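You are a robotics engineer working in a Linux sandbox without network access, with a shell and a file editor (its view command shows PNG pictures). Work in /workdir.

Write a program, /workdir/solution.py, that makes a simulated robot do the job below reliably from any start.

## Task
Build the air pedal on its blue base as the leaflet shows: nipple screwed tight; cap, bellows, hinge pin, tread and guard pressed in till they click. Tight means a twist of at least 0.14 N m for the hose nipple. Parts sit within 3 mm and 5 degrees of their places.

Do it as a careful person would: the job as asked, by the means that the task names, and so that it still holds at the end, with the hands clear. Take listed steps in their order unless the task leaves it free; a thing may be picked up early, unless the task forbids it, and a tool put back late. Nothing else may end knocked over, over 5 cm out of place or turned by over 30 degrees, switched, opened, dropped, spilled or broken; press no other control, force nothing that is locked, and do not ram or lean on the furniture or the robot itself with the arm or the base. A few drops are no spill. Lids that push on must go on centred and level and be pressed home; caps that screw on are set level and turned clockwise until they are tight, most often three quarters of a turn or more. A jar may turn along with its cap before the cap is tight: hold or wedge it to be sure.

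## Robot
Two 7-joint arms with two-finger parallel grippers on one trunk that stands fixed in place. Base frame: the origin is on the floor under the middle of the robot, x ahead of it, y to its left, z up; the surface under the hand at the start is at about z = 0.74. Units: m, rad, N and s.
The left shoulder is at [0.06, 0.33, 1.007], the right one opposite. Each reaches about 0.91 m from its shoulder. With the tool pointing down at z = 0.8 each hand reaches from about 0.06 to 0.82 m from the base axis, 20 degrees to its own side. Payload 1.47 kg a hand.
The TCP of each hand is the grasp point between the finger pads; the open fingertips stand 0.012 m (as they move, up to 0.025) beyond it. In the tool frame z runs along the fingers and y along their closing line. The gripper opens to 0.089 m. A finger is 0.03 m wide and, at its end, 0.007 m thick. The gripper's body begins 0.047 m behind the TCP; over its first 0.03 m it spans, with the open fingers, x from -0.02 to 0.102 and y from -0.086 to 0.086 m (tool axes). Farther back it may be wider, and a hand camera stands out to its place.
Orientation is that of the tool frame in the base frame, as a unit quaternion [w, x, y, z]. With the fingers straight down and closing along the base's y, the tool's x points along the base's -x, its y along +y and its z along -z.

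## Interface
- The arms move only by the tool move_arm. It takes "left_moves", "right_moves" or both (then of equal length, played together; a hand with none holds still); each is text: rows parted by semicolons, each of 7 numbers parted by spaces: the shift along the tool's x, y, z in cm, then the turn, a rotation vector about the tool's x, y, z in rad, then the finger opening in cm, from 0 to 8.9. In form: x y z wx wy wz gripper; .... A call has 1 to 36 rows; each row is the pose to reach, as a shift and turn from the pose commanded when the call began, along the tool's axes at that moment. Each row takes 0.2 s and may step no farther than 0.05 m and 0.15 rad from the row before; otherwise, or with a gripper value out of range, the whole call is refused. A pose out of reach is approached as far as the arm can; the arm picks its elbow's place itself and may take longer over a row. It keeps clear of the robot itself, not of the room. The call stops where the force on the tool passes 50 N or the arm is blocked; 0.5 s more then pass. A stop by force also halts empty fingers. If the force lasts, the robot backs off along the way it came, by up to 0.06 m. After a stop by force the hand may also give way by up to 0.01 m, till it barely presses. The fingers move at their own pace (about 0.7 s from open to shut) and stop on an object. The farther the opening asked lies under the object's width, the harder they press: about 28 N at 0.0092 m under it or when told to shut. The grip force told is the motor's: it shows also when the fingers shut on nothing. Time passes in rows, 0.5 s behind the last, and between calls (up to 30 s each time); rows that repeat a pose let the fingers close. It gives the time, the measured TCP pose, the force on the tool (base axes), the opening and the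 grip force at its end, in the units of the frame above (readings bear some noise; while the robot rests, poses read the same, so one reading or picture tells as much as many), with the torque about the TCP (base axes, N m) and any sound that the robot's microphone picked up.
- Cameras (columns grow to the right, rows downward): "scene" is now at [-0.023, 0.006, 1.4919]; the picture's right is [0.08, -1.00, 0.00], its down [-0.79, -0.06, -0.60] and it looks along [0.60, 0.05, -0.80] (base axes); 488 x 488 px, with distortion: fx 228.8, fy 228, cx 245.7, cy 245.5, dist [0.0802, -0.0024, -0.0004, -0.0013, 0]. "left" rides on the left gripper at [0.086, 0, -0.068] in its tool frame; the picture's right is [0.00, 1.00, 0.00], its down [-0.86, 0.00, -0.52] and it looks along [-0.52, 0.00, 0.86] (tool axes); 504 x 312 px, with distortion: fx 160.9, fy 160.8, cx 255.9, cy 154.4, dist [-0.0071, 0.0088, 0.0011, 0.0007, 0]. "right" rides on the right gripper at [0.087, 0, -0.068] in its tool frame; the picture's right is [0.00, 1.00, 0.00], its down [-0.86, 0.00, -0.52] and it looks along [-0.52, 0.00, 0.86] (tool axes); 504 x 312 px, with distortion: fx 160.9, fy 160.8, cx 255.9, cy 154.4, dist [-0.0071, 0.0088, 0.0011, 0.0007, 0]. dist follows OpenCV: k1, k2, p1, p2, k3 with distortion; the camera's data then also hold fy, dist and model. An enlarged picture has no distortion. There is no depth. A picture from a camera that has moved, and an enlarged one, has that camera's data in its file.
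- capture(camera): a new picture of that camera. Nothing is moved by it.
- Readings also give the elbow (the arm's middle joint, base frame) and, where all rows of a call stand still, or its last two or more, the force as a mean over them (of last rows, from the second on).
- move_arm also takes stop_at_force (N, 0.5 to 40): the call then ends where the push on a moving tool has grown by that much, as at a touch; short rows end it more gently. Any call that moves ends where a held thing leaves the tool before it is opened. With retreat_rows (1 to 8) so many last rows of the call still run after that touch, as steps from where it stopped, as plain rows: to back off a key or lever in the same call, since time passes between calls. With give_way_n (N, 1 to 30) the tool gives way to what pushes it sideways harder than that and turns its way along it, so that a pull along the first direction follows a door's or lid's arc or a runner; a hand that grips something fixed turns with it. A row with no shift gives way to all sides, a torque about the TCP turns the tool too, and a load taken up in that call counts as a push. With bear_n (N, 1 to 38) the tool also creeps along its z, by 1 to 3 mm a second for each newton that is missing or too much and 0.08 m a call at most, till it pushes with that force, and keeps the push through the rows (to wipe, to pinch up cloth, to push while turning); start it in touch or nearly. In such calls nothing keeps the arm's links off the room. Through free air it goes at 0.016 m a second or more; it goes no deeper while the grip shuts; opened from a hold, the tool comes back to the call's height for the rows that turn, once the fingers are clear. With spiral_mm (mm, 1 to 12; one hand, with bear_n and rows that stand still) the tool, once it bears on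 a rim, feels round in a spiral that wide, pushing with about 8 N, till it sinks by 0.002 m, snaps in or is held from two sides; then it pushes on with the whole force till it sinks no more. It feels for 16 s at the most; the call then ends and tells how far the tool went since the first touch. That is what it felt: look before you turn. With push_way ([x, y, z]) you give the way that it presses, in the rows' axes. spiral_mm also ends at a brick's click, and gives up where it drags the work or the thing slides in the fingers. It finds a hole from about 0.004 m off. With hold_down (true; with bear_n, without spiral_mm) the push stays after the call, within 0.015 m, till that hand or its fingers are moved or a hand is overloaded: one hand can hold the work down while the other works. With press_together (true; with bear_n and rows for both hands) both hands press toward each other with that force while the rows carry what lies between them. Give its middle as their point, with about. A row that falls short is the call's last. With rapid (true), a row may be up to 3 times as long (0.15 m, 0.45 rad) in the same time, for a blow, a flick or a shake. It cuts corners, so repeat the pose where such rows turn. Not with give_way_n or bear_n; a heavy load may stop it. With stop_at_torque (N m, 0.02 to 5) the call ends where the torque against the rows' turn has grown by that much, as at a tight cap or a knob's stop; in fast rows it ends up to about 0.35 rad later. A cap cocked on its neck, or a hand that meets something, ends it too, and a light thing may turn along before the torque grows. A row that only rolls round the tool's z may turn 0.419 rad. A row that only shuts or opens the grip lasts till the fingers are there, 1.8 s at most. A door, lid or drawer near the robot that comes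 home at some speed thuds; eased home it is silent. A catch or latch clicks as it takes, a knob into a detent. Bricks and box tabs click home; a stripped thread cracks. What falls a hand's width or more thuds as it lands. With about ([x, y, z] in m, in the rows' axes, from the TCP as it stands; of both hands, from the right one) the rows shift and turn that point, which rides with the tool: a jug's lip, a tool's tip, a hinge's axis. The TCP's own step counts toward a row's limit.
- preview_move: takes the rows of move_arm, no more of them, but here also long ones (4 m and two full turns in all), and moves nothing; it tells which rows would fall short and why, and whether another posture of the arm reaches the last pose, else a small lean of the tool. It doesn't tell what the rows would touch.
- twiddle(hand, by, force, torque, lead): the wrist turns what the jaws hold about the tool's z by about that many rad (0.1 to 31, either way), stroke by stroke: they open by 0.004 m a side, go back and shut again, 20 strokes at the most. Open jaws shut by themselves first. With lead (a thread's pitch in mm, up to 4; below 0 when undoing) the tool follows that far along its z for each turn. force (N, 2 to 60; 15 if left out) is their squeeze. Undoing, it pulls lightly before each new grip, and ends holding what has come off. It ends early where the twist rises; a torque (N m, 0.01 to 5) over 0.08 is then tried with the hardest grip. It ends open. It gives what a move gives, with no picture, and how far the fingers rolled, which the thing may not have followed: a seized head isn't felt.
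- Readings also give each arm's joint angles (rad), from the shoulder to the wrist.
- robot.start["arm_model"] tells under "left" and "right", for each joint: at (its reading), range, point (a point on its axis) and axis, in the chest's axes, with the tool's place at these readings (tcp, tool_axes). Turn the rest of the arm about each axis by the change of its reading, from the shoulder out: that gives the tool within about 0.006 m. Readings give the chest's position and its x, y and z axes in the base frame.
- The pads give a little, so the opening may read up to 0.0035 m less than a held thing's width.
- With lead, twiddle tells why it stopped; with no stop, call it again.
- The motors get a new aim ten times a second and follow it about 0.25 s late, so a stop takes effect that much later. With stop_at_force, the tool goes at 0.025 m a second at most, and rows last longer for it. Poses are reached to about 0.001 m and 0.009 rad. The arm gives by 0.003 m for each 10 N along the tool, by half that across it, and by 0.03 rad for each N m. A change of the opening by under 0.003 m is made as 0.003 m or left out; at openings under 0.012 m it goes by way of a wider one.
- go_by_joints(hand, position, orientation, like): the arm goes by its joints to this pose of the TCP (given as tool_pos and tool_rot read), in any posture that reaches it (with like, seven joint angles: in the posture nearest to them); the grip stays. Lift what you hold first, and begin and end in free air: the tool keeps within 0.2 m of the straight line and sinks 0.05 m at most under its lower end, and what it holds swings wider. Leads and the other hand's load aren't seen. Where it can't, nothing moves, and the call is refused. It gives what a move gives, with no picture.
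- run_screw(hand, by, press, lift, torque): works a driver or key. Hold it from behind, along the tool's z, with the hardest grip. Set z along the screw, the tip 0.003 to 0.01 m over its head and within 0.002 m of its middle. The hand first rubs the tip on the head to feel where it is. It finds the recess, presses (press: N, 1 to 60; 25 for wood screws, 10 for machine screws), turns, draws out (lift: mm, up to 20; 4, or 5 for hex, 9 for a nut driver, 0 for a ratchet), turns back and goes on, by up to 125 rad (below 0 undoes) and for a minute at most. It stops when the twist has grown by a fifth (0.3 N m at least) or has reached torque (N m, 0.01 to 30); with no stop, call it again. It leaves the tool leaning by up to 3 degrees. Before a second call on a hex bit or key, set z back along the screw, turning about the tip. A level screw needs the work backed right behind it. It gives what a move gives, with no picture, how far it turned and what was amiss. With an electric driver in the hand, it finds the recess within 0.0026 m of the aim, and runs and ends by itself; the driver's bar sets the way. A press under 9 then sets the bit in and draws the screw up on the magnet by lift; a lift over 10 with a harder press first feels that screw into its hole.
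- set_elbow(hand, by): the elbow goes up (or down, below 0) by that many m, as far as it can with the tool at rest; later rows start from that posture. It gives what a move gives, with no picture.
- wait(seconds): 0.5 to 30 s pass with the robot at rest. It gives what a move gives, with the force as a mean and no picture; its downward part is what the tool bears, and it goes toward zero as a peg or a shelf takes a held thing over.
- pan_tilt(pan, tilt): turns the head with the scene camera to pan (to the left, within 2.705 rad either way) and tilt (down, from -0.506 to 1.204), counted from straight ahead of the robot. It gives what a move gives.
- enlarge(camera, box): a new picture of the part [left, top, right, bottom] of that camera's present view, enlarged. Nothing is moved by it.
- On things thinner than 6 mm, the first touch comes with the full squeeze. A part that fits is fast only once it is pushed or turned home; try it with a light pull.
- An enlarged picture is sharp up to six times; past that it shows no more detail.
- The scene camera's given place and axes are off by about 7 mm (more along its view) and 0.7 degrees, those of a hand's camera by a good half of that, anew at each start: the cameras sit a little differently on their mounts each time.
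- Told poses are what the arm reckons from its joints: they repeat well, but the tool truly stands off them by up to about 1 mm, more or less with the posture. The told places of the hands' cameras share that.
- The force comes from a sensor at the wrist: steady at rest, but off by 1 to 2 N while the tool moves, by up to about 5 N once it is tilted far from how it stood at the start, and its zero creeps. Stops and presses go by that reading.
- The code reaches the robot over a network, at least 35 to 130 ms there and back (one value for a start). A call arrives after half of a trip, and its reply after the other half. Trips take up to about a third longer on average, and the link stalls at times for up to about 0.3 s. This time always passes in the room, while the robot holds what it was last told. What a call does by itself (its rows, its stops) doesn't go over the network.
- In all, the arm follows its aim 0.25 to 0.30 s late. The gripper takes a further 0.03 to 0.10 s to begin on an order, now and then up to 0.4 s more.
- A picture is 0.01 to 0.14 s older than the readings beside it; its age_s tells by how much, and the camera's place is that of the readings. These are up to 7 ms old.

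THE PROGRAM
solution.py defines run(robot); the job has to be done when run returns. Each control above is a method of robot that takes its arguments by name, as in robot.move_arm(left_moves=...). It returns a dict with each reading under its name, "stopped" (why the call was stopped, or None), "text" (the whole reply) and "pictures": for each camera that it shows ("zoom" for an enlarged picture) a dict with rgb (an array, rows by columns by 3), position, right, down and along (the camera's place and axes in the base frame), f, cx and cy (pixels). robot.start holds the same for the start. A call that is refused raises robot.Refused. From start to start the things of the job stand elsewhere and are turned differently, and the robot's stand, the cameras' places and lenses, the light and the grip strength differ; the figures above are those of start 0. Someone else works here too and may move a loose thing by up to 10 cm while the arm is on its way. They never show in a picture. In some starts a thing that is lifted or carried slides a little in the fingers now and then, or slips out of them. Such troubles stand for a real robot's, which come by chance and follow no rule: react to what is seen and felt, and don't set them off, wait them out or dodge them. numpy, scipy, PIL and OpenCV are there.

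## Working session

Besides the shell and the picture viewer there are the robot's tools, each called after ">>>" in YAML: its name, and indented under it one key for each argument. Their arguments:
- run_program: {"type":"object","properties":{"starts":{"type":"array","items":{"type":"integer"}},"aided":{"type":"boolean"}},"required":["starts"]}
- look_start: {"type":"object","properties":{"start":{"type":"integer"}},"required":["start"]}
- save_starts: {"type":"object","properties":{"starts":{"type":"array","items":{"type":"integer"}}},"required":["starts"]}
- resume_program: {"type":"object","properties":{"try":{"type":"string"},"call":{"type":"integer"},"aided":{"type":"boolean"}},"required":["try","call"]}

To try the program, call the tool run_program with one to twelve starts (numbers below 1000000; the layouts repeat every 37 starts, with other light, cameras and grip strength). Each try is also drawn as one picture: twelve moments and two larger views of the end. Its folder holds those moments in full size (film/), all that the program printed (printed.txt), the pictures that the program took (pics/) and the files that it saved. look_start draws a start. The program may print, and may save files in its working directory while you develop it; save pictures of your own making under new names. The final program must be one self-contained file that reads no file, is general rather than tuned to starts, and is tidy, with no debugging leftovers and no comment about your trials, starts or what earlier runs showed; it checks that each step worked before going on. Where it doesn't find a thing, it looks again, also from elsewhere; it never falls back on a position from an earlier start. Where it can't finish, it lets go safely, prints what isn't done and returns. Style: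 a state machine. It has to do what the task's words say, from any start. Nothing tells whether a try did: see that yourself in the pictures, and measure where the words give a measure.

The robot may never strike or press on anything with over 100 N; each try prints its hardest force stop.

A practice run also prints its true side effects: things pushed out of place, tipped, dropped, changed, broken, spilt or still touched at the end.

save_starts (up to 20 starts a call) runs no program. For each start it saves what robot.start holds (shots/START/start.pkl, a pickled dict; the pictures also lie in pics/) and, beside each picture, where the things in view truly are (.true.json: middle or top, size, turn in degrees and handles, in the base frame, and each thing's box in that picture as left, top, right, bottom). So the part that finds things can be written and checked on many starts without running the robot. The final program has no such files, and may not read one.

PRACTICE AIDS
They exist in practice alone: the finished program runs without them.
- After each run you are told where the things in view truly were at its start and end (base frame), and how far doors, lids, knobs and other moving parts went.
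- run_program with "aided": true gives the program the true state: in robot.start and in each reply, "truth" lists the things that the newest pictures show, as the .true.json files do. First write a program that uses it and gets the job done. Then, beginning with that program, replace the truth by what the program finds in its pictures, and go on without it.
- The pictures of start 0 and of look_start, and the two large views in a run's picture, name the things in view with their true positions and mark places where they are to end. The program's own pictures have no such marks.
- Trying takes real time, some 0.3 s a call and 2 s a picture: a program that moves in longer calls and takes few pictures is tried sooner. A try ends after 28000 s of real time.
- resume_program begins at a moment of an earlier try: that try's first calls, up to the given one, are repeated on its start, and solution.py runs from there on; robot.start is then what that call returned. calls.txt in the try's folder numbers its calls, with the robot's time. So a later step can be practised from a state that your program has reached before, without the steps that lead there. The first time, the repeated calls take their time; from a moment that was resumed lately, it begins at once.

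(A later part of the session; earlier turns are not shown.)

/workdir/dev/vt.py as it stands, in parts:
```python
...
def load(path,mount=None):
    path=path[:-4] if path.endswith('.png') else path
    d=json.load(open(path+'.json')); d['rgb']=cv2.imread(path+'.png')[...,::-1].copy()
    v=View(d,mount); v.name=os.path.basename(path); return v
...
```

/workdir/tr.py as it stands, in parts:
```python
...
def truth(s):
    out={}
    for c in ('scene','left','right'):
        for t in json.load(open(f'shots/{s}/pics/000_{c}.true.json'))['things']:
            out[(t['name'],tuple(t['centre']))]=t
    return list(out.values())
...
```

```bash
cd /workdir; cat dev/lib0.py; cat dev/vt.py; cat dev/pfit.py; cat tr.py; cat dev/mk.sh; cat dev/mont.py
```

```text
import numpy as np, time, pickle, json
import cv2
from scipy.spatial.transform import Rotation as Rot
np.set_printoptions(precision=4, suppress=True, linewidth=160)
DOWN=np.array([[-1.,0,0],[0,1,0],[0,0,-1]])
def Rz(a): return Rot.from_rotvec([0,0,a]).as_matrix()
def Ry(a): return Rot.from_rotvec([0,a,0]).as_matrix()
def Rx(a): return Rot.from_rotvec([a,0,0]).as_matrix()
rad=np.radians
def tool(yaw=0,tilt=0):
    # tilt>0: camera side goes down, fingers point away from camera side
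    return Rz(rad(yaw))@Ry(-rad(tilt))@DOWN
CAMP=np.array([0.0865,0,-0.068]); CAMZ=np.array([-0.5169,0,0.8561])
class Bot:
    def __init__(s,robot):
        s.r=robot; s.last=dict(robot.start); s.grip={h:robot.start.get(h+'_opening',0.0888)*100 for h in('left','right')}
    def upd(s,r):
        s.last.update(r); return r
    def pose(s,h):
        q=s.last[h+'_tool_rot']
        return np.array(s.last[h+'_tool_pos']),Rot.from_quat([q[1],q[2],q[3],q[0]]).as_matrix()
    def rows(s,h,p,R,g,step=0.045,astep=0.14,n=None):
        p0,R0=s.pose(h)
        d=R0.T@(np.array(p)-p0); w=Rot.from_matrix(R0.T@R).as_rotvec()
        n=n or max(1,int(np.ceil(max(np.linalg.norm(d)/step,np.linalg.norm(w)/astep))))
        return [list(d*100*k/n)+list(w*k/n)+[g] for k in range(1,n+1)]
    def send(s,h,rows,**kw):
        t=';'.join(' '.join('%.4f'%v for v in r) for r in rows)
        return s.upd(s.r.move_arm(**{h+'_moves':t},**kw))
    def go(s,h,p,R=None,g=None,step=0.045,**kw):
        if R is None: R=s.pose(h)[1]
        if g is not None: s.grip[h]=g
        for _ in range(3):
            rows=s.rows(h,p,R,s.grip[h],step)
            r=s.send(h,rows[:36],**kw)
            if len(rows)<=36 or r['stopped']: break
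        pp,RR=s.pose(h)
        print('go',h,np.array(p),'err',(pp-p)*1000,'ang %.3f'%Rot.from_matrix(RR.T@R).magnitude(),'F',r[h+'_contact_force'],'open',r[h+'_opening'],r['stopped'] or '',extra(r))
        return r
    def setgrip(s,h,g,**kw):
        s.grip[h]=g
        r=s.send(h,[[0,0,0,0,0,0,g]],**kw); print('grip',h,g,r[h+'_opening'],r[h+'_grasp_force'],'F',r[h+'_contact_force'],r['stopped'] or '',extra(r)); return r
    def camat(s,h,c,R,**kw):
        return s.go(h,np.array(c)-R@CAMP,R,**kw)
    def zoomat(s,cam,P,half,pic=None):
        if cam=='scene':
            c=s.r.start['pictures']['scene']; d=np.array(P)-c['position']; x,y,z=d@c['right'],d@c['down'],d@c['along']
            u,v=c['cx']+c['f']*x/z,c['cy']+c['f']*y/z; hw=hh=half; W=H=488
        else:
            p,R=s.pose(cam); d=R.T@(np.array(P)-p)-CAMP
            x,y,z=d[1],d@np.array([-0.8561,0,-0.5169]),d@CAMZ
            u,v=252+161*x/z,156+161*y/z; hw=half; hh=half*312/504; W,H=504,312
        u=np.clip(u,hw,W-hw); v=np.clip(v,hh,H-hh)
        return s.r.enlarge(camera=cam,box=[int(round(a)) for a in(u-hw,v-hh,u+hw,v+hh)])
def extra(r):
    return ' | '.join(l for l in r['text'].split('\n') if not l.startswith(('t:','left_','right_','chest','head','left joints','right joints')))
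def thing(r,name):
    return [t for t in r['truth'] if t['name']==name]
import sys,json,glob,os
sys.path.insert(0,'/workdir')
exec(open('/workdir/src/a_geom.py').read())
np.set_printoptions(precision=4,suppress=True,linewidth=170)
def load(path,mount=None):
    path=path[:-4] if path.endswith('.png') else path
    d=json.load(open(path+'.json')); d['rgb']=cv2.imread(path+'.png')[...,::-1].copy()
    v=View(d,mount); v.name=os.path.basename(path); return v
def pic(run,n,mount=None):
    return load(glob.glob(f'/workdir/runs/{run:03d}_*/pics/{n:03d}_*.png')[0],mount)
def overlay(v,items,sc=2,covers=(),spacing=3):
    im=cv2.resize(v.rgb[...,::-1],None,fx=sc,fy=sc,interpolation=cv2.INTER_CUBIC)
    for sh,T in items:
        o=Outline(v,sh,T,[c for c in list(items)+list(covers) if c[1] is not T],spacing)
        for p in (o.pixels+0.5)*sc-0.5: cv2.circle(im,(int(round(p[0]*4)),int(round(p[1]*4))),3,(255,0,255),-1,cv2.LINE_AA,2)
    if v.height!=v.width: im=im[::-1,::-1].copy()
    cv2.putText(im,getattr(v,'name',''),(3,12),0,0.4,(0,0,255),1)
    return im
def tile(ims,cols,out='/tmp/m.png'):
    H=max(i.shape[0] for i in ims); W=max(i.shape[1] for i in ims); n=(len(ims)+cols-1)//cols
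    M=np.zeros((n*H,cols*W,3),np.uint8)
    for k,i in enumerate(ims): M[k//cols*H:k//cols*H+i.shape[0],k%cols*W:k%cols*W+i.shape[1]]=i
    cv2.imwrite(out,M)
def rectify(v,T,xr,yr,res=5,grid=10):
    # plane z=0 of frame T; x right, y up
    xs=np.arange(xr[0],xr[1],1/res); ys=np.arange(yr[1],yr[0],-1/res)
    X,Y=np.meshgrid(xs,ys); P=carry(T,np.stack([X,Y,0*X],-1)*MM)
    p=v.project(P).astype(np.float32)
    im=cv2.remap(v.rgb[...,::-1].copy(),p[...,0],p[...,1],cv2.INTER_CUBIC)
    o=im.copy()
    for x in range(int(np.ceil(xr[0]/grid))*grid,xr[1],grid):
        u=int((x-xr[0])*res); cv2.line(o,(u,0),(u,len(ys)),(0,0,0),1); cv2.putText(im,str(x),(u+1,10),0,0.35,(0,0,255),1)
    for y in range(int(np.ceil(yr[0]/grid))*grid,yr[1],grid):
        u=int((yr[1]-y)*res); cv2.line(o,(0,u),(len(xs),u),(0,0,0),1); cv2.putText(im,str(y),(1,u-1),0,0.35,(0,0,255),1)
    return cv2.addWeighted(im,0.7,o,0.3,0)
exec(open('/workdir/dev/vt.py').read())
def pfit(build,params,fixed,views,mounts,pose0,free_mount=True,reaches=(10,6,4,3,2,2),pv=0.0004,pose_sd=(3,3,0.3,0.001,0.001,0.05),verbose=True,psd=2.0):
    """views: list of (view, mount index). returns params, pose, mounts"""
    names=[k for k in params if k not in fixed]; n=len(names); nm=len(mounts); nv=len(views)
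    x=np.zeros(n+6+6*nm+3*nv)
    spread=np.r_[[psd*MM]*n,np.array(pose_sd)*[MM,MM,MM,1,1,1],([0.004]*3+[0.007]*3 if free_mount else [1e-7]*6)*nm,[pv]*(3*nv)]
    cache={}
    def shape(x):
        key=tuple(x[:n])
        if key not in cache:
            p=dict(params); p.update({k:params[k]+x[i]*1000 for i,k in enumerate(names)}); cache[key]=build(**p)
        return cache[key]
    def pose(x): return frame(pose0[:3,3]+x[n:n+3],rot(x[n+3:n+6])@pose0[:3,:3])
    def setv(x):
        for i,(v,m) in enumerate(views):
            v.remount(mounts[m]+x[n+6+6*m:n+12+6*m]); v.eye=v.eye+x[n+6+6*nm+3*i:][:3]
    for reach in reaches:
        setv(x); sh=shape(x); T=pose(x); outs=[]
        for v,m in views:
            o=Outline(v,sh,T,(),4); o.search(v,reach); outs.append(o)
        def res(x):
            setv(x); sh=shape(x); T=pose(x)
            return np.concatenate([np.sum((v.project(carry(T,o.on(sh.corners)))-o.found)*o.normals,1) for (v,m),o in zip(views,outs)])
        w=np.concatenate([o.weight for o in outs])
        x,C=solve(res,x,w,max(reach/3,0.7),spread)
        r=res(x)
        if verbose: print(reach,len(r),'med',np.median(np.abs(r[w>0.5])))
    p=dict(params); p.update({k:round(params[k]+x[i]*1000,2) for i,k in enumerate(names)})
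    print({k:float(v) for k,v in p.items()}); T=pose(x); print('pose',T[:3,3],np.degrees(rotvec(T[:3,:3])))
    ms=[mounts[m]+x[n+6+6*m:n+12+6*m] for m in range(nm)]; print('mounts',[m*1000 for m in ms]); 
    if verbose: print('view offs',(x[n+6+6*nm:]*1000).reshape(-1,3).round(2).tolist())
    setv(x)
    return shape(x),T,ms
import json,sys
def truth(s):
    out={}
    for c in ('scene','left','right'):
        for t in json.load(open(f'shots/{s}/pics/000_{c}.true.json'))['things']:
            out[(t['name'],tuple(t['centre']))]=t
    return list(out.values())
if __name__=='__main__':
    names=set()
    for s in range(37):
        for t in truth(s): names.add(t['name'])
    for n in sorted(names):
        print('==',n)
        for s in range(37):
            for t in truth(s):
                if t['name']==n: print(s,t['centre'],t['size'],t['yaw'],t['tilt'],t['foot_top_z'],{k:v for k,v in t.items() if k not in('name','centre','size','yaw','tilt','foot_top_z','box')} or '')
#!/bin/bash
cat "$@" > /workdir/solution.py
import sys,glob,cv2,numpy as np
# usage: mont.py out cols scale [r] files...
out=sys.argv[1]; cols=int(sys.argv[2]); sc=float(sys.argv[3]); fs=sys.argv[4:]
rot=fs[0]=='r'
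if rot: fs=fs[1:]
ims=[]
for f in fs:
    im=cv2.imread(f)
    if rot and im.shape[0]!=im.shape[1]: im=im[::-1,::-1].copy()
    im=cv2.resize(im,None,fx=sc,fy=sc,interpolation=cv2.INTER_CUBIC if sc>1 else cv2.INTER_AREA)
    cv2.putText(im,f.split('/')[-1][:-4],(3,12),0,0.4,(255,0,255),1); ims.append(im)
H=max(i.shape[0] for i in ims); W=max(i.shape[1] for i in ims)
n=(len(ims)+cols-1)//cols
M=np.zeros((n*H,cols*W,3),np.uint8)
for k,i in enumerate(ims): M[k//cols*H:k//cols*H+i.shape[0],k%cols*W:k%cols*W+i.shape[1]]=i
cv2.imwrite(out,M)
```

View /workdir/start0/pics/000_scene.png

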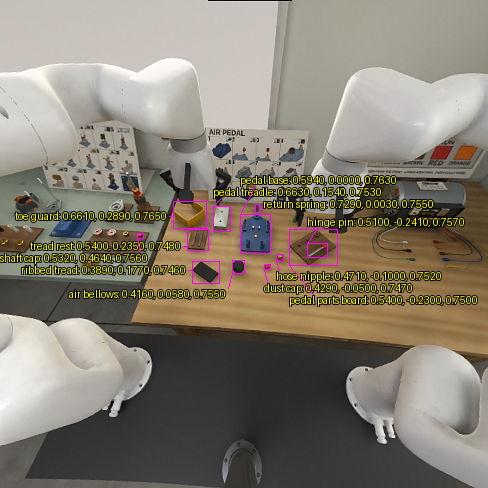

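```bash
cd /workdir; for r in runs/*; do echo $r $(ls $r/pics/*.png | wc -l); done; ls runs/003_start0/pics runs/004_start0/pics runs/005_start0/pics | grep png | tr '\n' ' '; cat dev/e6.py; cat dev/look.py
```

```text
runs/003_start0 12
runs/004_start0 17
runs/005_start0 18
runs/006_start0 19
runs/007_start0 4
runs/008_start0 47
runs/009_start0 25
000_left.png 000_right.png 000_scene.png 001_zoom.png 002_zoom.png 003_zoom.png 004_zoom.png 005_zoom.png 006_zoom.png 007_zoom.png 008_zoom.png 009_left.png 000_left.png 000_right.png 000_scene.png 003_left.png 004_zoom.png 005_zoom.png 006_zoom.png 007_zoom.png 008_zoom.png 009_zoom.png 012_left.png 013_zoom.png 014_zoom.png 015_zoom.png 016_zoom.png 017_zoom.png 018_zoom.png 000_left.png 000_right.png 000_scene.png 004_zoom.png 005_zoom.png 006_zoom.png 007_zoom.png 009_zoom.png 010_zoom.png 011_zoom.png 015_zoom.png 016_zoom.png 018_zoom.png 020_zoom.png 022_zoom.png 025_zoom.png 027_zoom.png 029_zoom.png def run(robot):
    t0=time.time()
    b=Bot(robot); h='left'
    b.go('right',[0.3,-0.4,1.05],tool(0))
    def settle(h): b.send(h,[[0,0,0,0,0,0,b.grip[h]]]*2)
    def lk(P,yaw,el,dist,hf):
        look(b,h,P,yaw,el,dist,[]); settle(h); b.zoomat(h,P,hf)
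    look(b,h,[0.594,0,0.755],30,60,0.25,[70,70,70,70])
    T=[0.663,0.154,0.753]
    lk(T,90,80,0.2,65); lk(T,90,30,0.3,42); lk(T,30,40,0.25,50)
    b.go(h,[0.6,0.15,0.9],tool(120)); lk(T,200,60,0.2,65); lk(T,270,75,0.2,65)
    lk([0.729,0.003,0.755],320,35,0.22,42)
    b.go(h,[0.45,0.1,0.95],tool(200)); b.go(h,[0.45,0.1,0.95],tool(90))
    lk([0.54,0.235,0.748],90,80,0.2,60)
    b.go(h,[0.45,0.15,0.95],tool(0))
    print('real',time.time()-t0,b.last['t'])
    # right hand looks at pin and board
    h='right'
    lk([0.51,-0.241,0.757],0,85,0.2,70); lk([0.51,-0.241,0.757],-50,25,0.22,42); lk([0.53,-0.235,0.757],-140,35,0.25,60)
    # gripper from the side and the front
    b.go('right',[0.42,-0.25,0.92],tool(-180))
    b.go('left',[0.42,0.10,0.90],tool(0))
    b.go('right',[0.42,-0.12,0.93],tool(-270,45)); settle('right')
    def shot():
        b.zoomat('right',[0.42,0.1,0.91],45); b.zoomat('right',[0.42,0.1,0.99],130); print('POSE',b.last['left_tool_pos'],b.last['left_tool_rot'],b.last['left_opening'],b.last['left_joint angles'])
    b.setgrip('left',0); settle('left'); shot()
    b.go('left',[0.42,0.10,0.90],tool(90)); settle('left'); shot()
    b.setgrip('left',4); settle('left'); shot()
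    b.setgrip('left',8.9); settle('left'); shot()
    b.go('left',[0.35,0.35,1.0],tool(90))
    b.go('right',[0.42,-0.2,0.93],tool(-180))
    print(b.last['right_joint angles'],b.last['t'])
    q=list(b.last['right_joint angles']); p=b.last['right_tool_pos']; o=b.last['right_tool_rot']
    for d in (0.0,0.3,-0.6):
        like=list(q); like[0]+=d; like[2]-=d
        r=b.upd(robot.go_by_joints(hand='right',position=p,orientation=o,like=like)); print(like,r['right_joint angles'],r['right_tool_pos'],r['t'],extra(r))
    r=b.upd(robot.go_by_joints(hand='right',position=[0.6,-0.1,0.9],orientation=[0,0,1,0])); print(r['right_joint angles'],r['right_tool_pos'],r['t'],extra(r))
    print('real',time.time()-t0,b.last['t'])
def look(b,h,P,yaw,elev,dist,halves,tilt=None):
    d=Rz(rad(yaw))@np.array([np.cos(rad(elev)),0,-np.sin(rad(elev))])
    if tilt is None: tilt=max(0,90-elev-45)
    b.camat(h,np.array(P)-dist*d,tool(yaw,tilt))
    for hf in halves: b.zoomat(h,P,hf)
```

```bash
cd /workdir; python3 - <<'E'
from tr import *
import numpy as np
for s in range(37):
    T=truth(s)
    b=[t for t in T if t['name']=='pedal base'][0]
    print(s,'base',b['centre'][:2], end=' | ')
    for t in T:
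        if t['name'] in('hose nipple','dust cap','air bellows','return spring','pedal treadle','hinge pin','ribbed tread','toe guard'):
            print(t['name'].split()[1][:5],'%.2f,%.2f'%tuple(t['centre'][:2]),'%d'%t['yaw'],end='; ')
    print()
E
```

```text
0 base [0.594, 0.0] | sprin 0.73,0.00 -79; sprin 0.67,-0.17 -70; tread 0.66,0.15 91; nippl 0.47,-0.10 -156; cap 0.43,-0.05 -69; bello 0.42,0.06 -24; pin 0.51,-0.24 -40; tread 0.39,0.18 147; guard 0.66,0.29 -36; 
1 base [0.594, 0.05] | sprin 0.54,-0.09 -112; sprin 0.75,0.05 -57; tread 0.69,0.24 165; nippl 0.47,-0.14 104; cap 0.66,-0.30 -131; bello 0.43,-0.03 11; pin 0.59,-0.12 -98; tread 0.53,0.31 -19; guard 0.71,0.37 -175; 
2 base [0.694, -0.05] | sprin 0.54,-0.33 -31; sprin 0.57,-0.15 53; tread 0.72,0.07 -93; nippl 0.64,-0.25 -172; cap 0.67,-0.39 13; bello 0.52,0.00 77; pin 0.73,-0.20 -73; tread 0.49,0.14 71; guard 0.84,0.20 44; 
3 base [0.644, 0.1] | sprin 0.54,-0.26 -122; sprin 0.57,-0.15 3; tread 0.73,0.26 -48; nippl 0.79,-0.10 -88; cap 0.46,-0.07 89; bello 0.58,-0.01 5; pin 0.65,-0.13 -71; tread 0.60,0.23 166; guard 0.77,0.43 101; 
4 base [0.644, -0.1] | sprin 0.70,-0.47 172; sprin 0.77,-0.15 -138; tread 0.64,0.04 -78; nippl 0.65,-0.42 -97; cap 0.63,-0.22 -126; bello 0.52,-0.28 -72; pin 0.69,-0.28 -78; tread 0.50,0.19 27; guard 0.75,0.16 -165; 
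5 base [0.594, -0.05] | sprin 0.53,-0.16 -134; sprin 0.74,-0.07 122; tread 0.61,0.10 -83; nippl 0.63,-0.41 -144; cap 0.44,-0.18 -74; bello 0.44,-0.09 148; pin 0.59,-0.29 -69; tread 0.42,0.12 -176; guard 0.69,0.24 -151; 
6 base [0.644, -0.05] | sprin 0.60,-0.17 8; sprin 0.43,-0.12 -57; tread 0.69,0.11 179; nippl 0.76,-0.18 133; cap 0.51,-0.16 -135; bello 0.43,0.10 -15; pin 0.70,-0.28 -59; tread 0.79,-0.05 171; guard 0.67,0.27 -9; 
7 base [0.594, -0.05] | sprin 0.69,-0.17 18; sprin 0.84,-0.29 26; tread 0.70,0.10 -26; nippl 0.56,-0.25 -16; cap 0.56,-0.36 -137; bello 0.42,0.16 -34; pin 0.63,-0.27 -79; tread 0.59,0.18 -178; guard 0.72,0.25 -80; 
8 base [0.694, 0.05] | sprin 0.83,-0.02 154; sprin 0.53,0.09 163; tread 0.69,0.16 -87; nippl 0.61,-0.16 -151; cap 0.82,-0.10 -11; bello 0.47,0.05 148; pin 0.71,-0.16 -76; tread 0.49,0.17 21; guard 0.78,0.29 -111; 
9 base [0.594, 0.0] | sprin 0.64,-0.34 -114; sprin 0.49,-0.10 -117; tread 0.55,0.32 89; nippl 0.48,-0.27 -28; cap 0.43,-0.07 65; bello 0.77,0.33 122; pin 0.63,-0.18 -70; tread 0.67,0.23 -160; guard 0.43,0.04 -100; 
10 base [0.694, -0.05] | sprin 0.48,-0.14 -47; sprin 0.63,-0.33 95; tread 0.86,0.22 101; nippl 0.68,-0.25 80; cap 0.54,-0.30 -173; bello 0.71,0.09 127; pin 0.73,-0.27 -81; tread 0.64,0.19 -157; guard 0.46,0.01 -163; Traceback (most recent call last):
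  File "<stdin>", line 5, in <module>
IndexError: list index out of range
```

```bash
cd /workdir; python3 - <<'E'
from tr import *
import numpy as np
for s in range(11,37):
    T=truth(s)
    b=[t for t in T if t['name']=='pedal base']
    print(s,'base',b[0]['centre'][:2] if b else None, end=' | ')
    for t in T:
        if t['name'] in('hose nipple','dust cap','air bellows','return spring','pedal treadle','hinge pin','ribbed tread','toe guard'):
            print(t['name'].split()[1][:7],'%.2f,%.2f'%tuple(t['centre'][:2]),'%d'%t['yaw'],end='; ')
    print()
E
python3 dev/mont.py /tmp/m.png 3 1 runs/003_start0/pics/00[1-8]_zoom.png
```

```text
11 base None | spring 0.78,-0.10 162; spring 0.50,-0.14 -51; treadle 0.70,0.20 -4; nipple 0.59,-0.21 -72; cap 0.56,-0.05 39; bellows 0.48,-0.07 -121; pin 0.68,-0.15 -79; tread 0.47,0.27 -122; guard 0.74,0.35 -116; 
12 base [0.644, 0.0] | spring 0.46,-0.32 -120; spring 0.52,-0.21 57; treadle 0.71,0.12 -108; nipple 0.75,-0.20 148; cap 0.73,-0.10 113; bellows 0.41,0.01 150; pin 0.64,-0.23 -78; tread 0.51,0.22 -156; guard 0.73,0.25 -100; 
13 base [0.594, -0.05] | spring 0.56,-0.16 -107; spring 0.63,-0.39 -101; treadle 0.62,0.08 -78; nipple 0.46,-0.34 -120; cap 0.39,-0.08 11; bellows 0.74,-0.09 -15; pin 0.66,-0.24 -100; tread 0.43,0.22 17; guard 0.76,0.24 -53; 
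14 base [0.594, -0.05] | spring 0.40,-0.01 -152; spring 0.46,-0.03 133; treadle 0.64,0.09 -81; nipple 0.64,-0.42 -73; cap 0.71,-0.15 40; bellows 0.44,-0.25 -20; pin 0.58,-0.22 -84; tread 0.38,0.23 127; guard 0.71,0.24 -92; 
15 base [0.594, -0.05] | spring 0.75,-0.10 87; spring 0.44,-0.13 -91; treadle 0.67,0.12 140; nipple 0.72,0.00 85; cap 0.50,-0.27 -163; bellows 0.51,0.10 31; pin 0.64,-0.30 -56; tread 0.36,0.14 130; guard 0.71,0.29 179; 
16 base [0.644, 0.05] | spring 0.57,-0.14 -32; spring 0.70,0.16 21; treadle 0.47,0.16 32; nipple 0.77,-0.18 -130; cap 0.78,0.02 -150; bellows 0.79,0.11 89; pin 0.66,-0.15 -67; tread 0.72,0.36 -71; guard 0.75,0.24 82; 
17 base [0.594, 0.05] | spring 0.47,-0.09 62; spring 0.58,-0.07 112; treadle 0.66,0.20 26; nipple 0.61,-0.30 -98; cap 0.69,-0.07 -85; bellows 0.49,0.16 -75; pin 0.66,-0.16 -81; tread 0.44,0.28 137; guard 0.70,0.37 -174; 
18 base None | spring 0.72,-0.27 12; spring 0.60,-0.15 62; treadle 0.73,0.17 -81; nipple 0.84,0.10 83; cap 0.59,-0.23 -151; bellows 0.51,0.04 179; pin 0.76,-0.13 -85; tread 0.67,0.34 112; guard 0.51,0.19 -69; 
19 base [0.644, 0.05] | spring 0.56,-0.27 -18; spring 0.59,-0.09 -80; treadle 0.63,0.18 -102; nipple 0.52,-0.00 95; cap 0.46,-0.04 -49; bellows 0.42,0.11 -93; pin 0.66,-0.14 -67; tread 0.67,0.35 49; guard 0.82,0.33 -20; 
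20 base [0.694, 0.1] | spring 0.44,-0.14 110; spring 0.50,-0.09 -81; treadle 0.73,0.25 -97; nipple 0.62,-0.00 -68; cap 0.67,0.00 173; bellows 0.49,0.08 -156; pin 0.73,-0.14 -89; tread 0.49,0.35 2; guard 0.80,0.40 -80; 
21 base [0.594, -0.1] | spring 0.61,-0.20 58; spring 0.54,-0.46 -176; treadle 0.64,0.04 -85; nipple 0.49,-0.40 -12; cap 0.66,-0.47 22; bellows 0.41,0.06 -153; pin 0.59,-0.31 -70; tread 0.80,0.06 135; guard 0.66,0.19 -58; 
22 base [0.594, 0.05] | spring 0.46,-0.13 39; spring 0.72,-0.00 -1; treadle 0.68,0.21 -92; nipple 0.59,-0.29 74; cap 0.43,0.12 94; bellows 0.37,0.13 54; pin 0.64,-0.13 -72; tread 0.40,0.30 25; guard 0.75,0.38 -100; 
23 base [0.594, -0.05] | spring 0.39,0.00 -65; spring 0.50,-0.34 -159; treadle 0.63,0.17 3; nipple 0.73,-0.09 154; cap 0.50,-0.22 66; bellows 0.40,-0.14 80; pin 0.57,-0.24 -69; tread 0.47,0.17 -10; guard 0.75,0.24 142; 
24 base [0.644, -0.05] | spring 0.43,-0.33 70; spring 0.57,-0.16 -120; treadle 0.66,0.07 86; nipple 0.60,-0.38 -166; cap 0.51,-0.13 -59; bellows 0.69,0.14 -15; pin 0.70,-0.26 -75; tread 0.44,-0.03 10; guard 0.74,0.24 12; 
25 base None | spring 0.52,-0.10 42; spring 0.46,-0.00 83; treadle 0.69,0.13 -111; nipple 0.62,-0.35 -5; cap 0.42,0.02 -151; bellows 0.42,0.32 -46; pin 0.63,-0.18 -63; tread 0.41,0.14 -165; guard 0.79,0.27 152; 
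26 base [0.594, -0.05] | spring 0.48,-0.20 151; spring 0.50,-0.28 164; treadle 0.62,0.14 -75; nipple 0.57,-0.42 -149; cap 0.47,-0.24 49; bellows 0.40,-0.08 -89; pin 0.64,-0.26 -69; tread 0.39,0.12 135; guard 0.77,0.26 -173; 
27 base [0.594, -0.05] | spring 0.74,-0.29 -52; spring 0.71,-0.14 155; treadle 0.65,0.06 -91; nipple 0.64,-0.39 52; cap 0.51,-0.15 30; bellows 0.41,-0.19 17; pin 0.62,-0.26 -74; tread 0.52,0.08 41; guard 0.70,0.20 -50; 
28 base [0.594, 0.1] | spring 0.40,-0.23 44; spring 0.73,-0.10 161; treadle 0.73,0.41 111; nipple 0.56,-0.25 103; cap 0.50,-0.14 -65; bellows 0.45,-0.09 -110; pin 0.61,-0.11 -81; tread 0.41,0.07 7; guard 0.50,0.45 -28; 
29 base [0.594, -0.05] | spring 0.47,-0.21 123; spring 0.52,-0.31 156; treadle 0.67,0.11 -54; nipple 0.56,-0.17 174; cap 0.58,-0.22 -131; bellows 0.53,0.07 -60; pin 0.66,-0.29 -69; tread 0.38,0.19 177; guard 0.67,0.26 -25; 
30 base None | spring 0.70,0.04 176; spring 0.56,-0.33 -141; treadle 0.72,0.10 -94; nipple 0.58,-0.28 -32; cap 0.52,-0.34 -114; bellows 0.52,0.06 -70; pin 0.68,-0.24 -48; tread 0.79,-0.00 -180; guard 0.76,0.21 -10; 
31 base [0.694, 0.0] | spring 0.83,-0.15 141; spring 0.74,-0.28 -22; treadle 0.74,0.15 82; nipple 0.63,-0.30 146; cap 0.58,-0.28 -91; bellows 0.55,-0.07 -14; pin 0.70,-0.15 -90; tread 0.54,0.13 19; guard 0.78,0.28 -75; 
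32 base [0.644, -0.05] | spring 0.72,-0.16 4; spring 0.51,-0.02 -124; treadle 0.69,0.09 -85; nipple 0.56,-0.16 171; cap 0.77,-0.15 -119; bellows 0.49,0.06 -140; pin 0.68,-0.30 -75; tread 0.56,0.25 57; guard 0.74,0.22 -67; 
33 base [0.594, 0.05] | spring 0.78,-0.27 -158; spring 0.73,0.12 -149; treadle 0.67,0.19 97; nipple 0.68,-0.14 151; cap 0.40,-0.07 -54; bellows 0.41,0.06 22; pin 0.61,-0.12 -87; tread 0.38,0.25 170; guard 0.68,0.34 133; 
34 base [0.594, 0.0] | spring 0.39,-0.11 -169; spring 0.47,-0.27 109; treadle 0.40,0.12 146; nipple 0.51,-0.17 123; cap 0.70,-0.32 142; bellows 0.77,0.32 -22; pin 0.56,-0.17 -104; tread 0.57,0.16 -100; guard 0.71,0.21 19; 
35 base [0.644, 0.05] | spring 0.56,-0.23 96; spring 0.49,-0.13 92; treadle 0.74,0.17 -98; nipple 0.48,-0.08 -56; cap 0.72,-0.05 -112; bellows 0.50,0.35 -45; pin 0.71,-0.15 -101; tread 0.45,0.20 -68; guard 0.73,0.33 -129; 
36 base [0.594, 0.05] | spring 0.75,-0.15 173; spring 0.55,-0.06 37; treadle 0.42,0.17 28; nipple 0.72,-0.27 -26; cap 0.51,-0.08 85; bellows 0.71,0.21 169; pin 0.62,-0.20 -77; tread 0.60,0.25 49; guard 0.85,0.29 54; 
```

View /tmp/m.png

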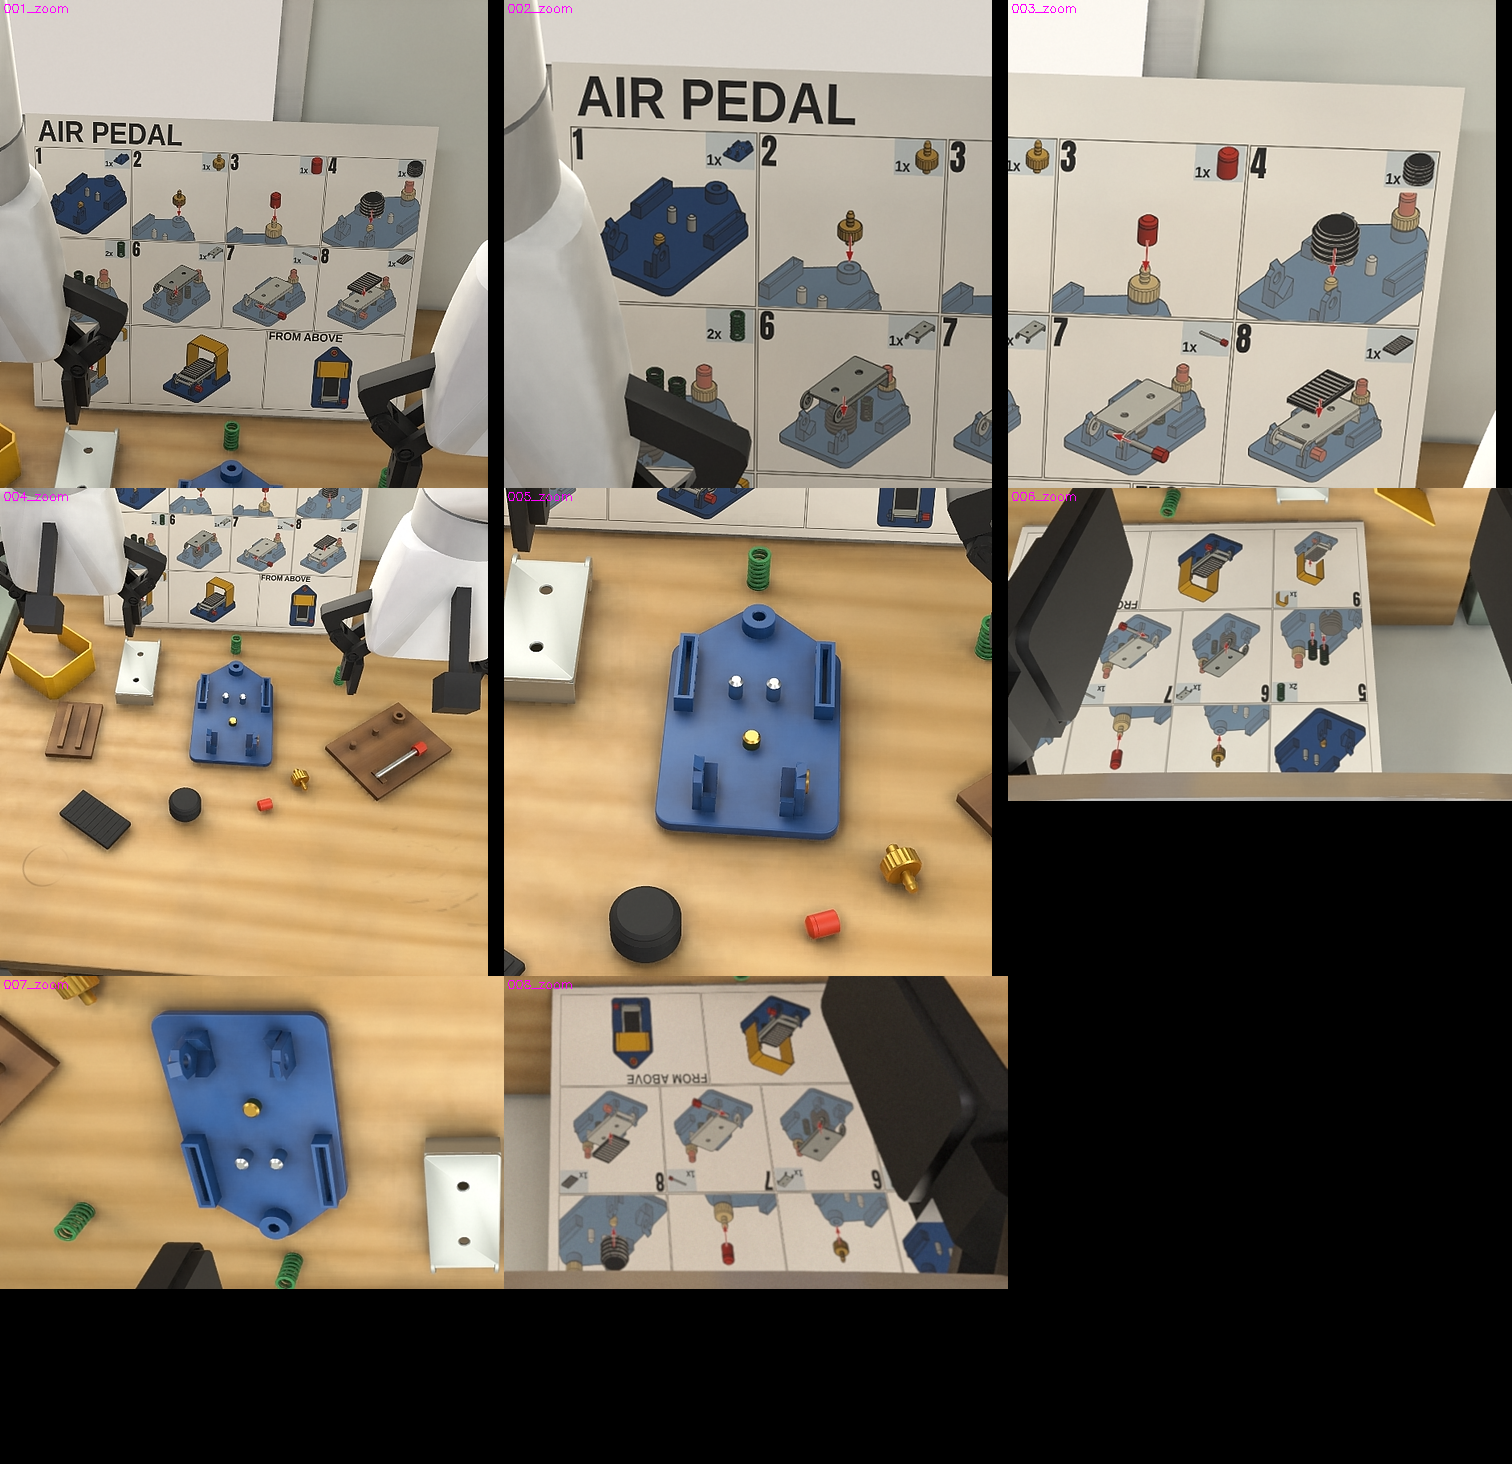

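```bash
cd /workdir; tail -8 runs/009_start0/printed.txt; python3 - <<'E'
import pickle,numpy as np
np.set_printoptions(precision=4,suppress=True,linewidth=170)
s=pickle.load(open('shots/0/start.pkl','rb'))
print([k for k in s]); print(s['arm_model']['left']); print(s['chest position'],s['chest axes'])
from tr import *
print([t['name'] for t in truth(11)])
print([t for t in truth(0) if t['name'] in ('hose nipple','dust cap','pedal base')])
E
cat > solution.py <<'E'
import time
def run(robot):
    t0=time.time(); print('start',t0)
    for k in range(4):
        r=robot.move_arm(left_moves=';'.join('0 0 %.2f 0 0 0 8.9'%((i%2)*1.0) for i in range(1,37)))
    print('moves',time.time()-t0,r['t']); t0=time.time()
    for k in range(4):
        robot.enlarge(camera='scene',box=[200,200,300,300])
    print('pics',time.time()-t0); t0=time.time()
    for k in range(4):
        robot.enlarge(camera='left',box=[200,100,368,204])
    print('pics',time.time()-t0); print('end',time.time())
E
```

```text
go left [0.35 0.35 1.  ] err [-0.4 -0.4  0. ] ang 0.007 F [-0.4, -0.2, 0.0] open 0.0884  
go right [ 0.42 -0.2   0.93] err [0.5 0.3 0.4] ang 0.004 F [0.1, 0.0, 0.1] open 0.0888  
[0.929, -0.29, -0.553, 2.405, -0.18, 0.993, 0.489] 75.9
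[0.929, -0.29, -0.553, 2.405, -0.18, 0.993, 0.489] [0.929, -0.288, -0.552, 2.403, -0.178, 0.993, 0.49] [0.4206, -0.1995, 0.9305] 76.8 
[1.229, -0.29, -0.853, 2.405, -0.18, 0.993, 0.489] [1.114, -0.33, -0.724, 2.4, -0.257, 1.009, 0.555] [0.4203, -0.1995, 0.9305] 77.8 
[0.32900000000000007, -0.29, 0.04699999999999993, 2.405, -0.18, 0.993, 0.489] [0.457, -0.25, -0.105, 2.41, -0.03, 0.976, 0.37] [0.4204, -0.1993, 0.9305] 79.3 
[-0.25, 0.609, 0.836, 1.611, -0.483, 1.145, -2.44] [0.5999, -0.0999, 0.8996] 83.3 
real 94.98750042915344 83.3
['stopped', 'text', 't', 'left_tool_pos', 'left_tool_rot', 'left_contact_force', 'left_ft_torque', 'left_opening', 'left_grasp_force', 'left_joint angles', 'left_elbow', 'right_tool_pos', 'right_tool_rot', 'right_contact_force', 'right_ft_torque', 'right_opening', 'right_grasp_force', 'right_joint angles', 'right_elbow', 'chest position', 'chest axes', 'head pan, tilt', 'pictures', 'arm_model']
{'at': [0.69831, -0.22794, -0.23353, 1.9909, -0.05323, 1.37235, -2.66006], 'range': [[-3.05433, 3.05433], [-2.02458, 2.05949], [-3.05433, 3.05433], [-0.05236, 3.15905], [-3.05433, 3.05433], [-1.65806, 3.10669], [-3.05433, 3.05433]], 'point': [[0.06, 0.33, 0.0], [0.06, 0.33, 0.0], [0.0093, 0.3726, 0.2854], [0.0552, 0.3499, 0.297], [0.3683, 0.1911, 0.3055], [0.3683, 0.1911, 0.3055], [0.4357, 0.1559, 0.2086]], 'axis': [[0.0, 0.0, -1.0], [0.6429, 0.7659, 0.0], [0.173, -0.1452, -0.9741], [0.4528, 0.8901, -0.0523], [-0.8692, 0.4537, 0.1966], [0.4627, 0.8865, -0.0001], [-0.0004, 0.0003, 1.0]], 'slides': [False, False, False, False, False, False, False], 'tcp': [0.4358, 0.1559, 0.0588], 'tool_axes': [[-1.0, -0.0005, -0.0004], [-0.0005, 1.0, -0.0004], [0.0004, -0.0003, -1.0]]}
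[0.0, 0.0, 1.007] [[1.0, 0.0004, 0.0], [-0.0004, 1.0, 0.0], [0.0, 0.0, 1.0]]
['return spring', 'return spring', 'pedal treadle', 'hose nipple', 'dust cap', 'air bellows', 'hinge pin', 'ribbed tread', 'toe guard', 'tread rest', 'motor armature', 'shaft cap', 'shaft collar', 'armature block', 'belt pulley', 'carbon brush']
[{'name': 'hose nipple', 'centre': [0.471, -0.1, 0.752], 'size': [0.024, 0.024, 0.035], 'yaw': -156.0, 'tilt': 90, 'foot_top_z': [0.74, 0.764], 'box': [271, 135, 281, 146]}, {'name': 'dust cap', 'centre': [0.429, -0.05, 0.747], 'size': [0.015, 0.015, 0.019], 'yaw': -69.0, 'tilt': 90, 'foot_top_z': [0.74, 0.755], 'box': [291, 122, 299, 129]}, {'name': 'pedal base', 'centre': [0.594, 0.0, 0.763], 'size': [0.12, 0.198, 0.047], 'yaw': -90.0, 'tilt': 0, 'foot_top_z': [0.74, 0.787], 'box': [284, 147, 330, 199]}]
```

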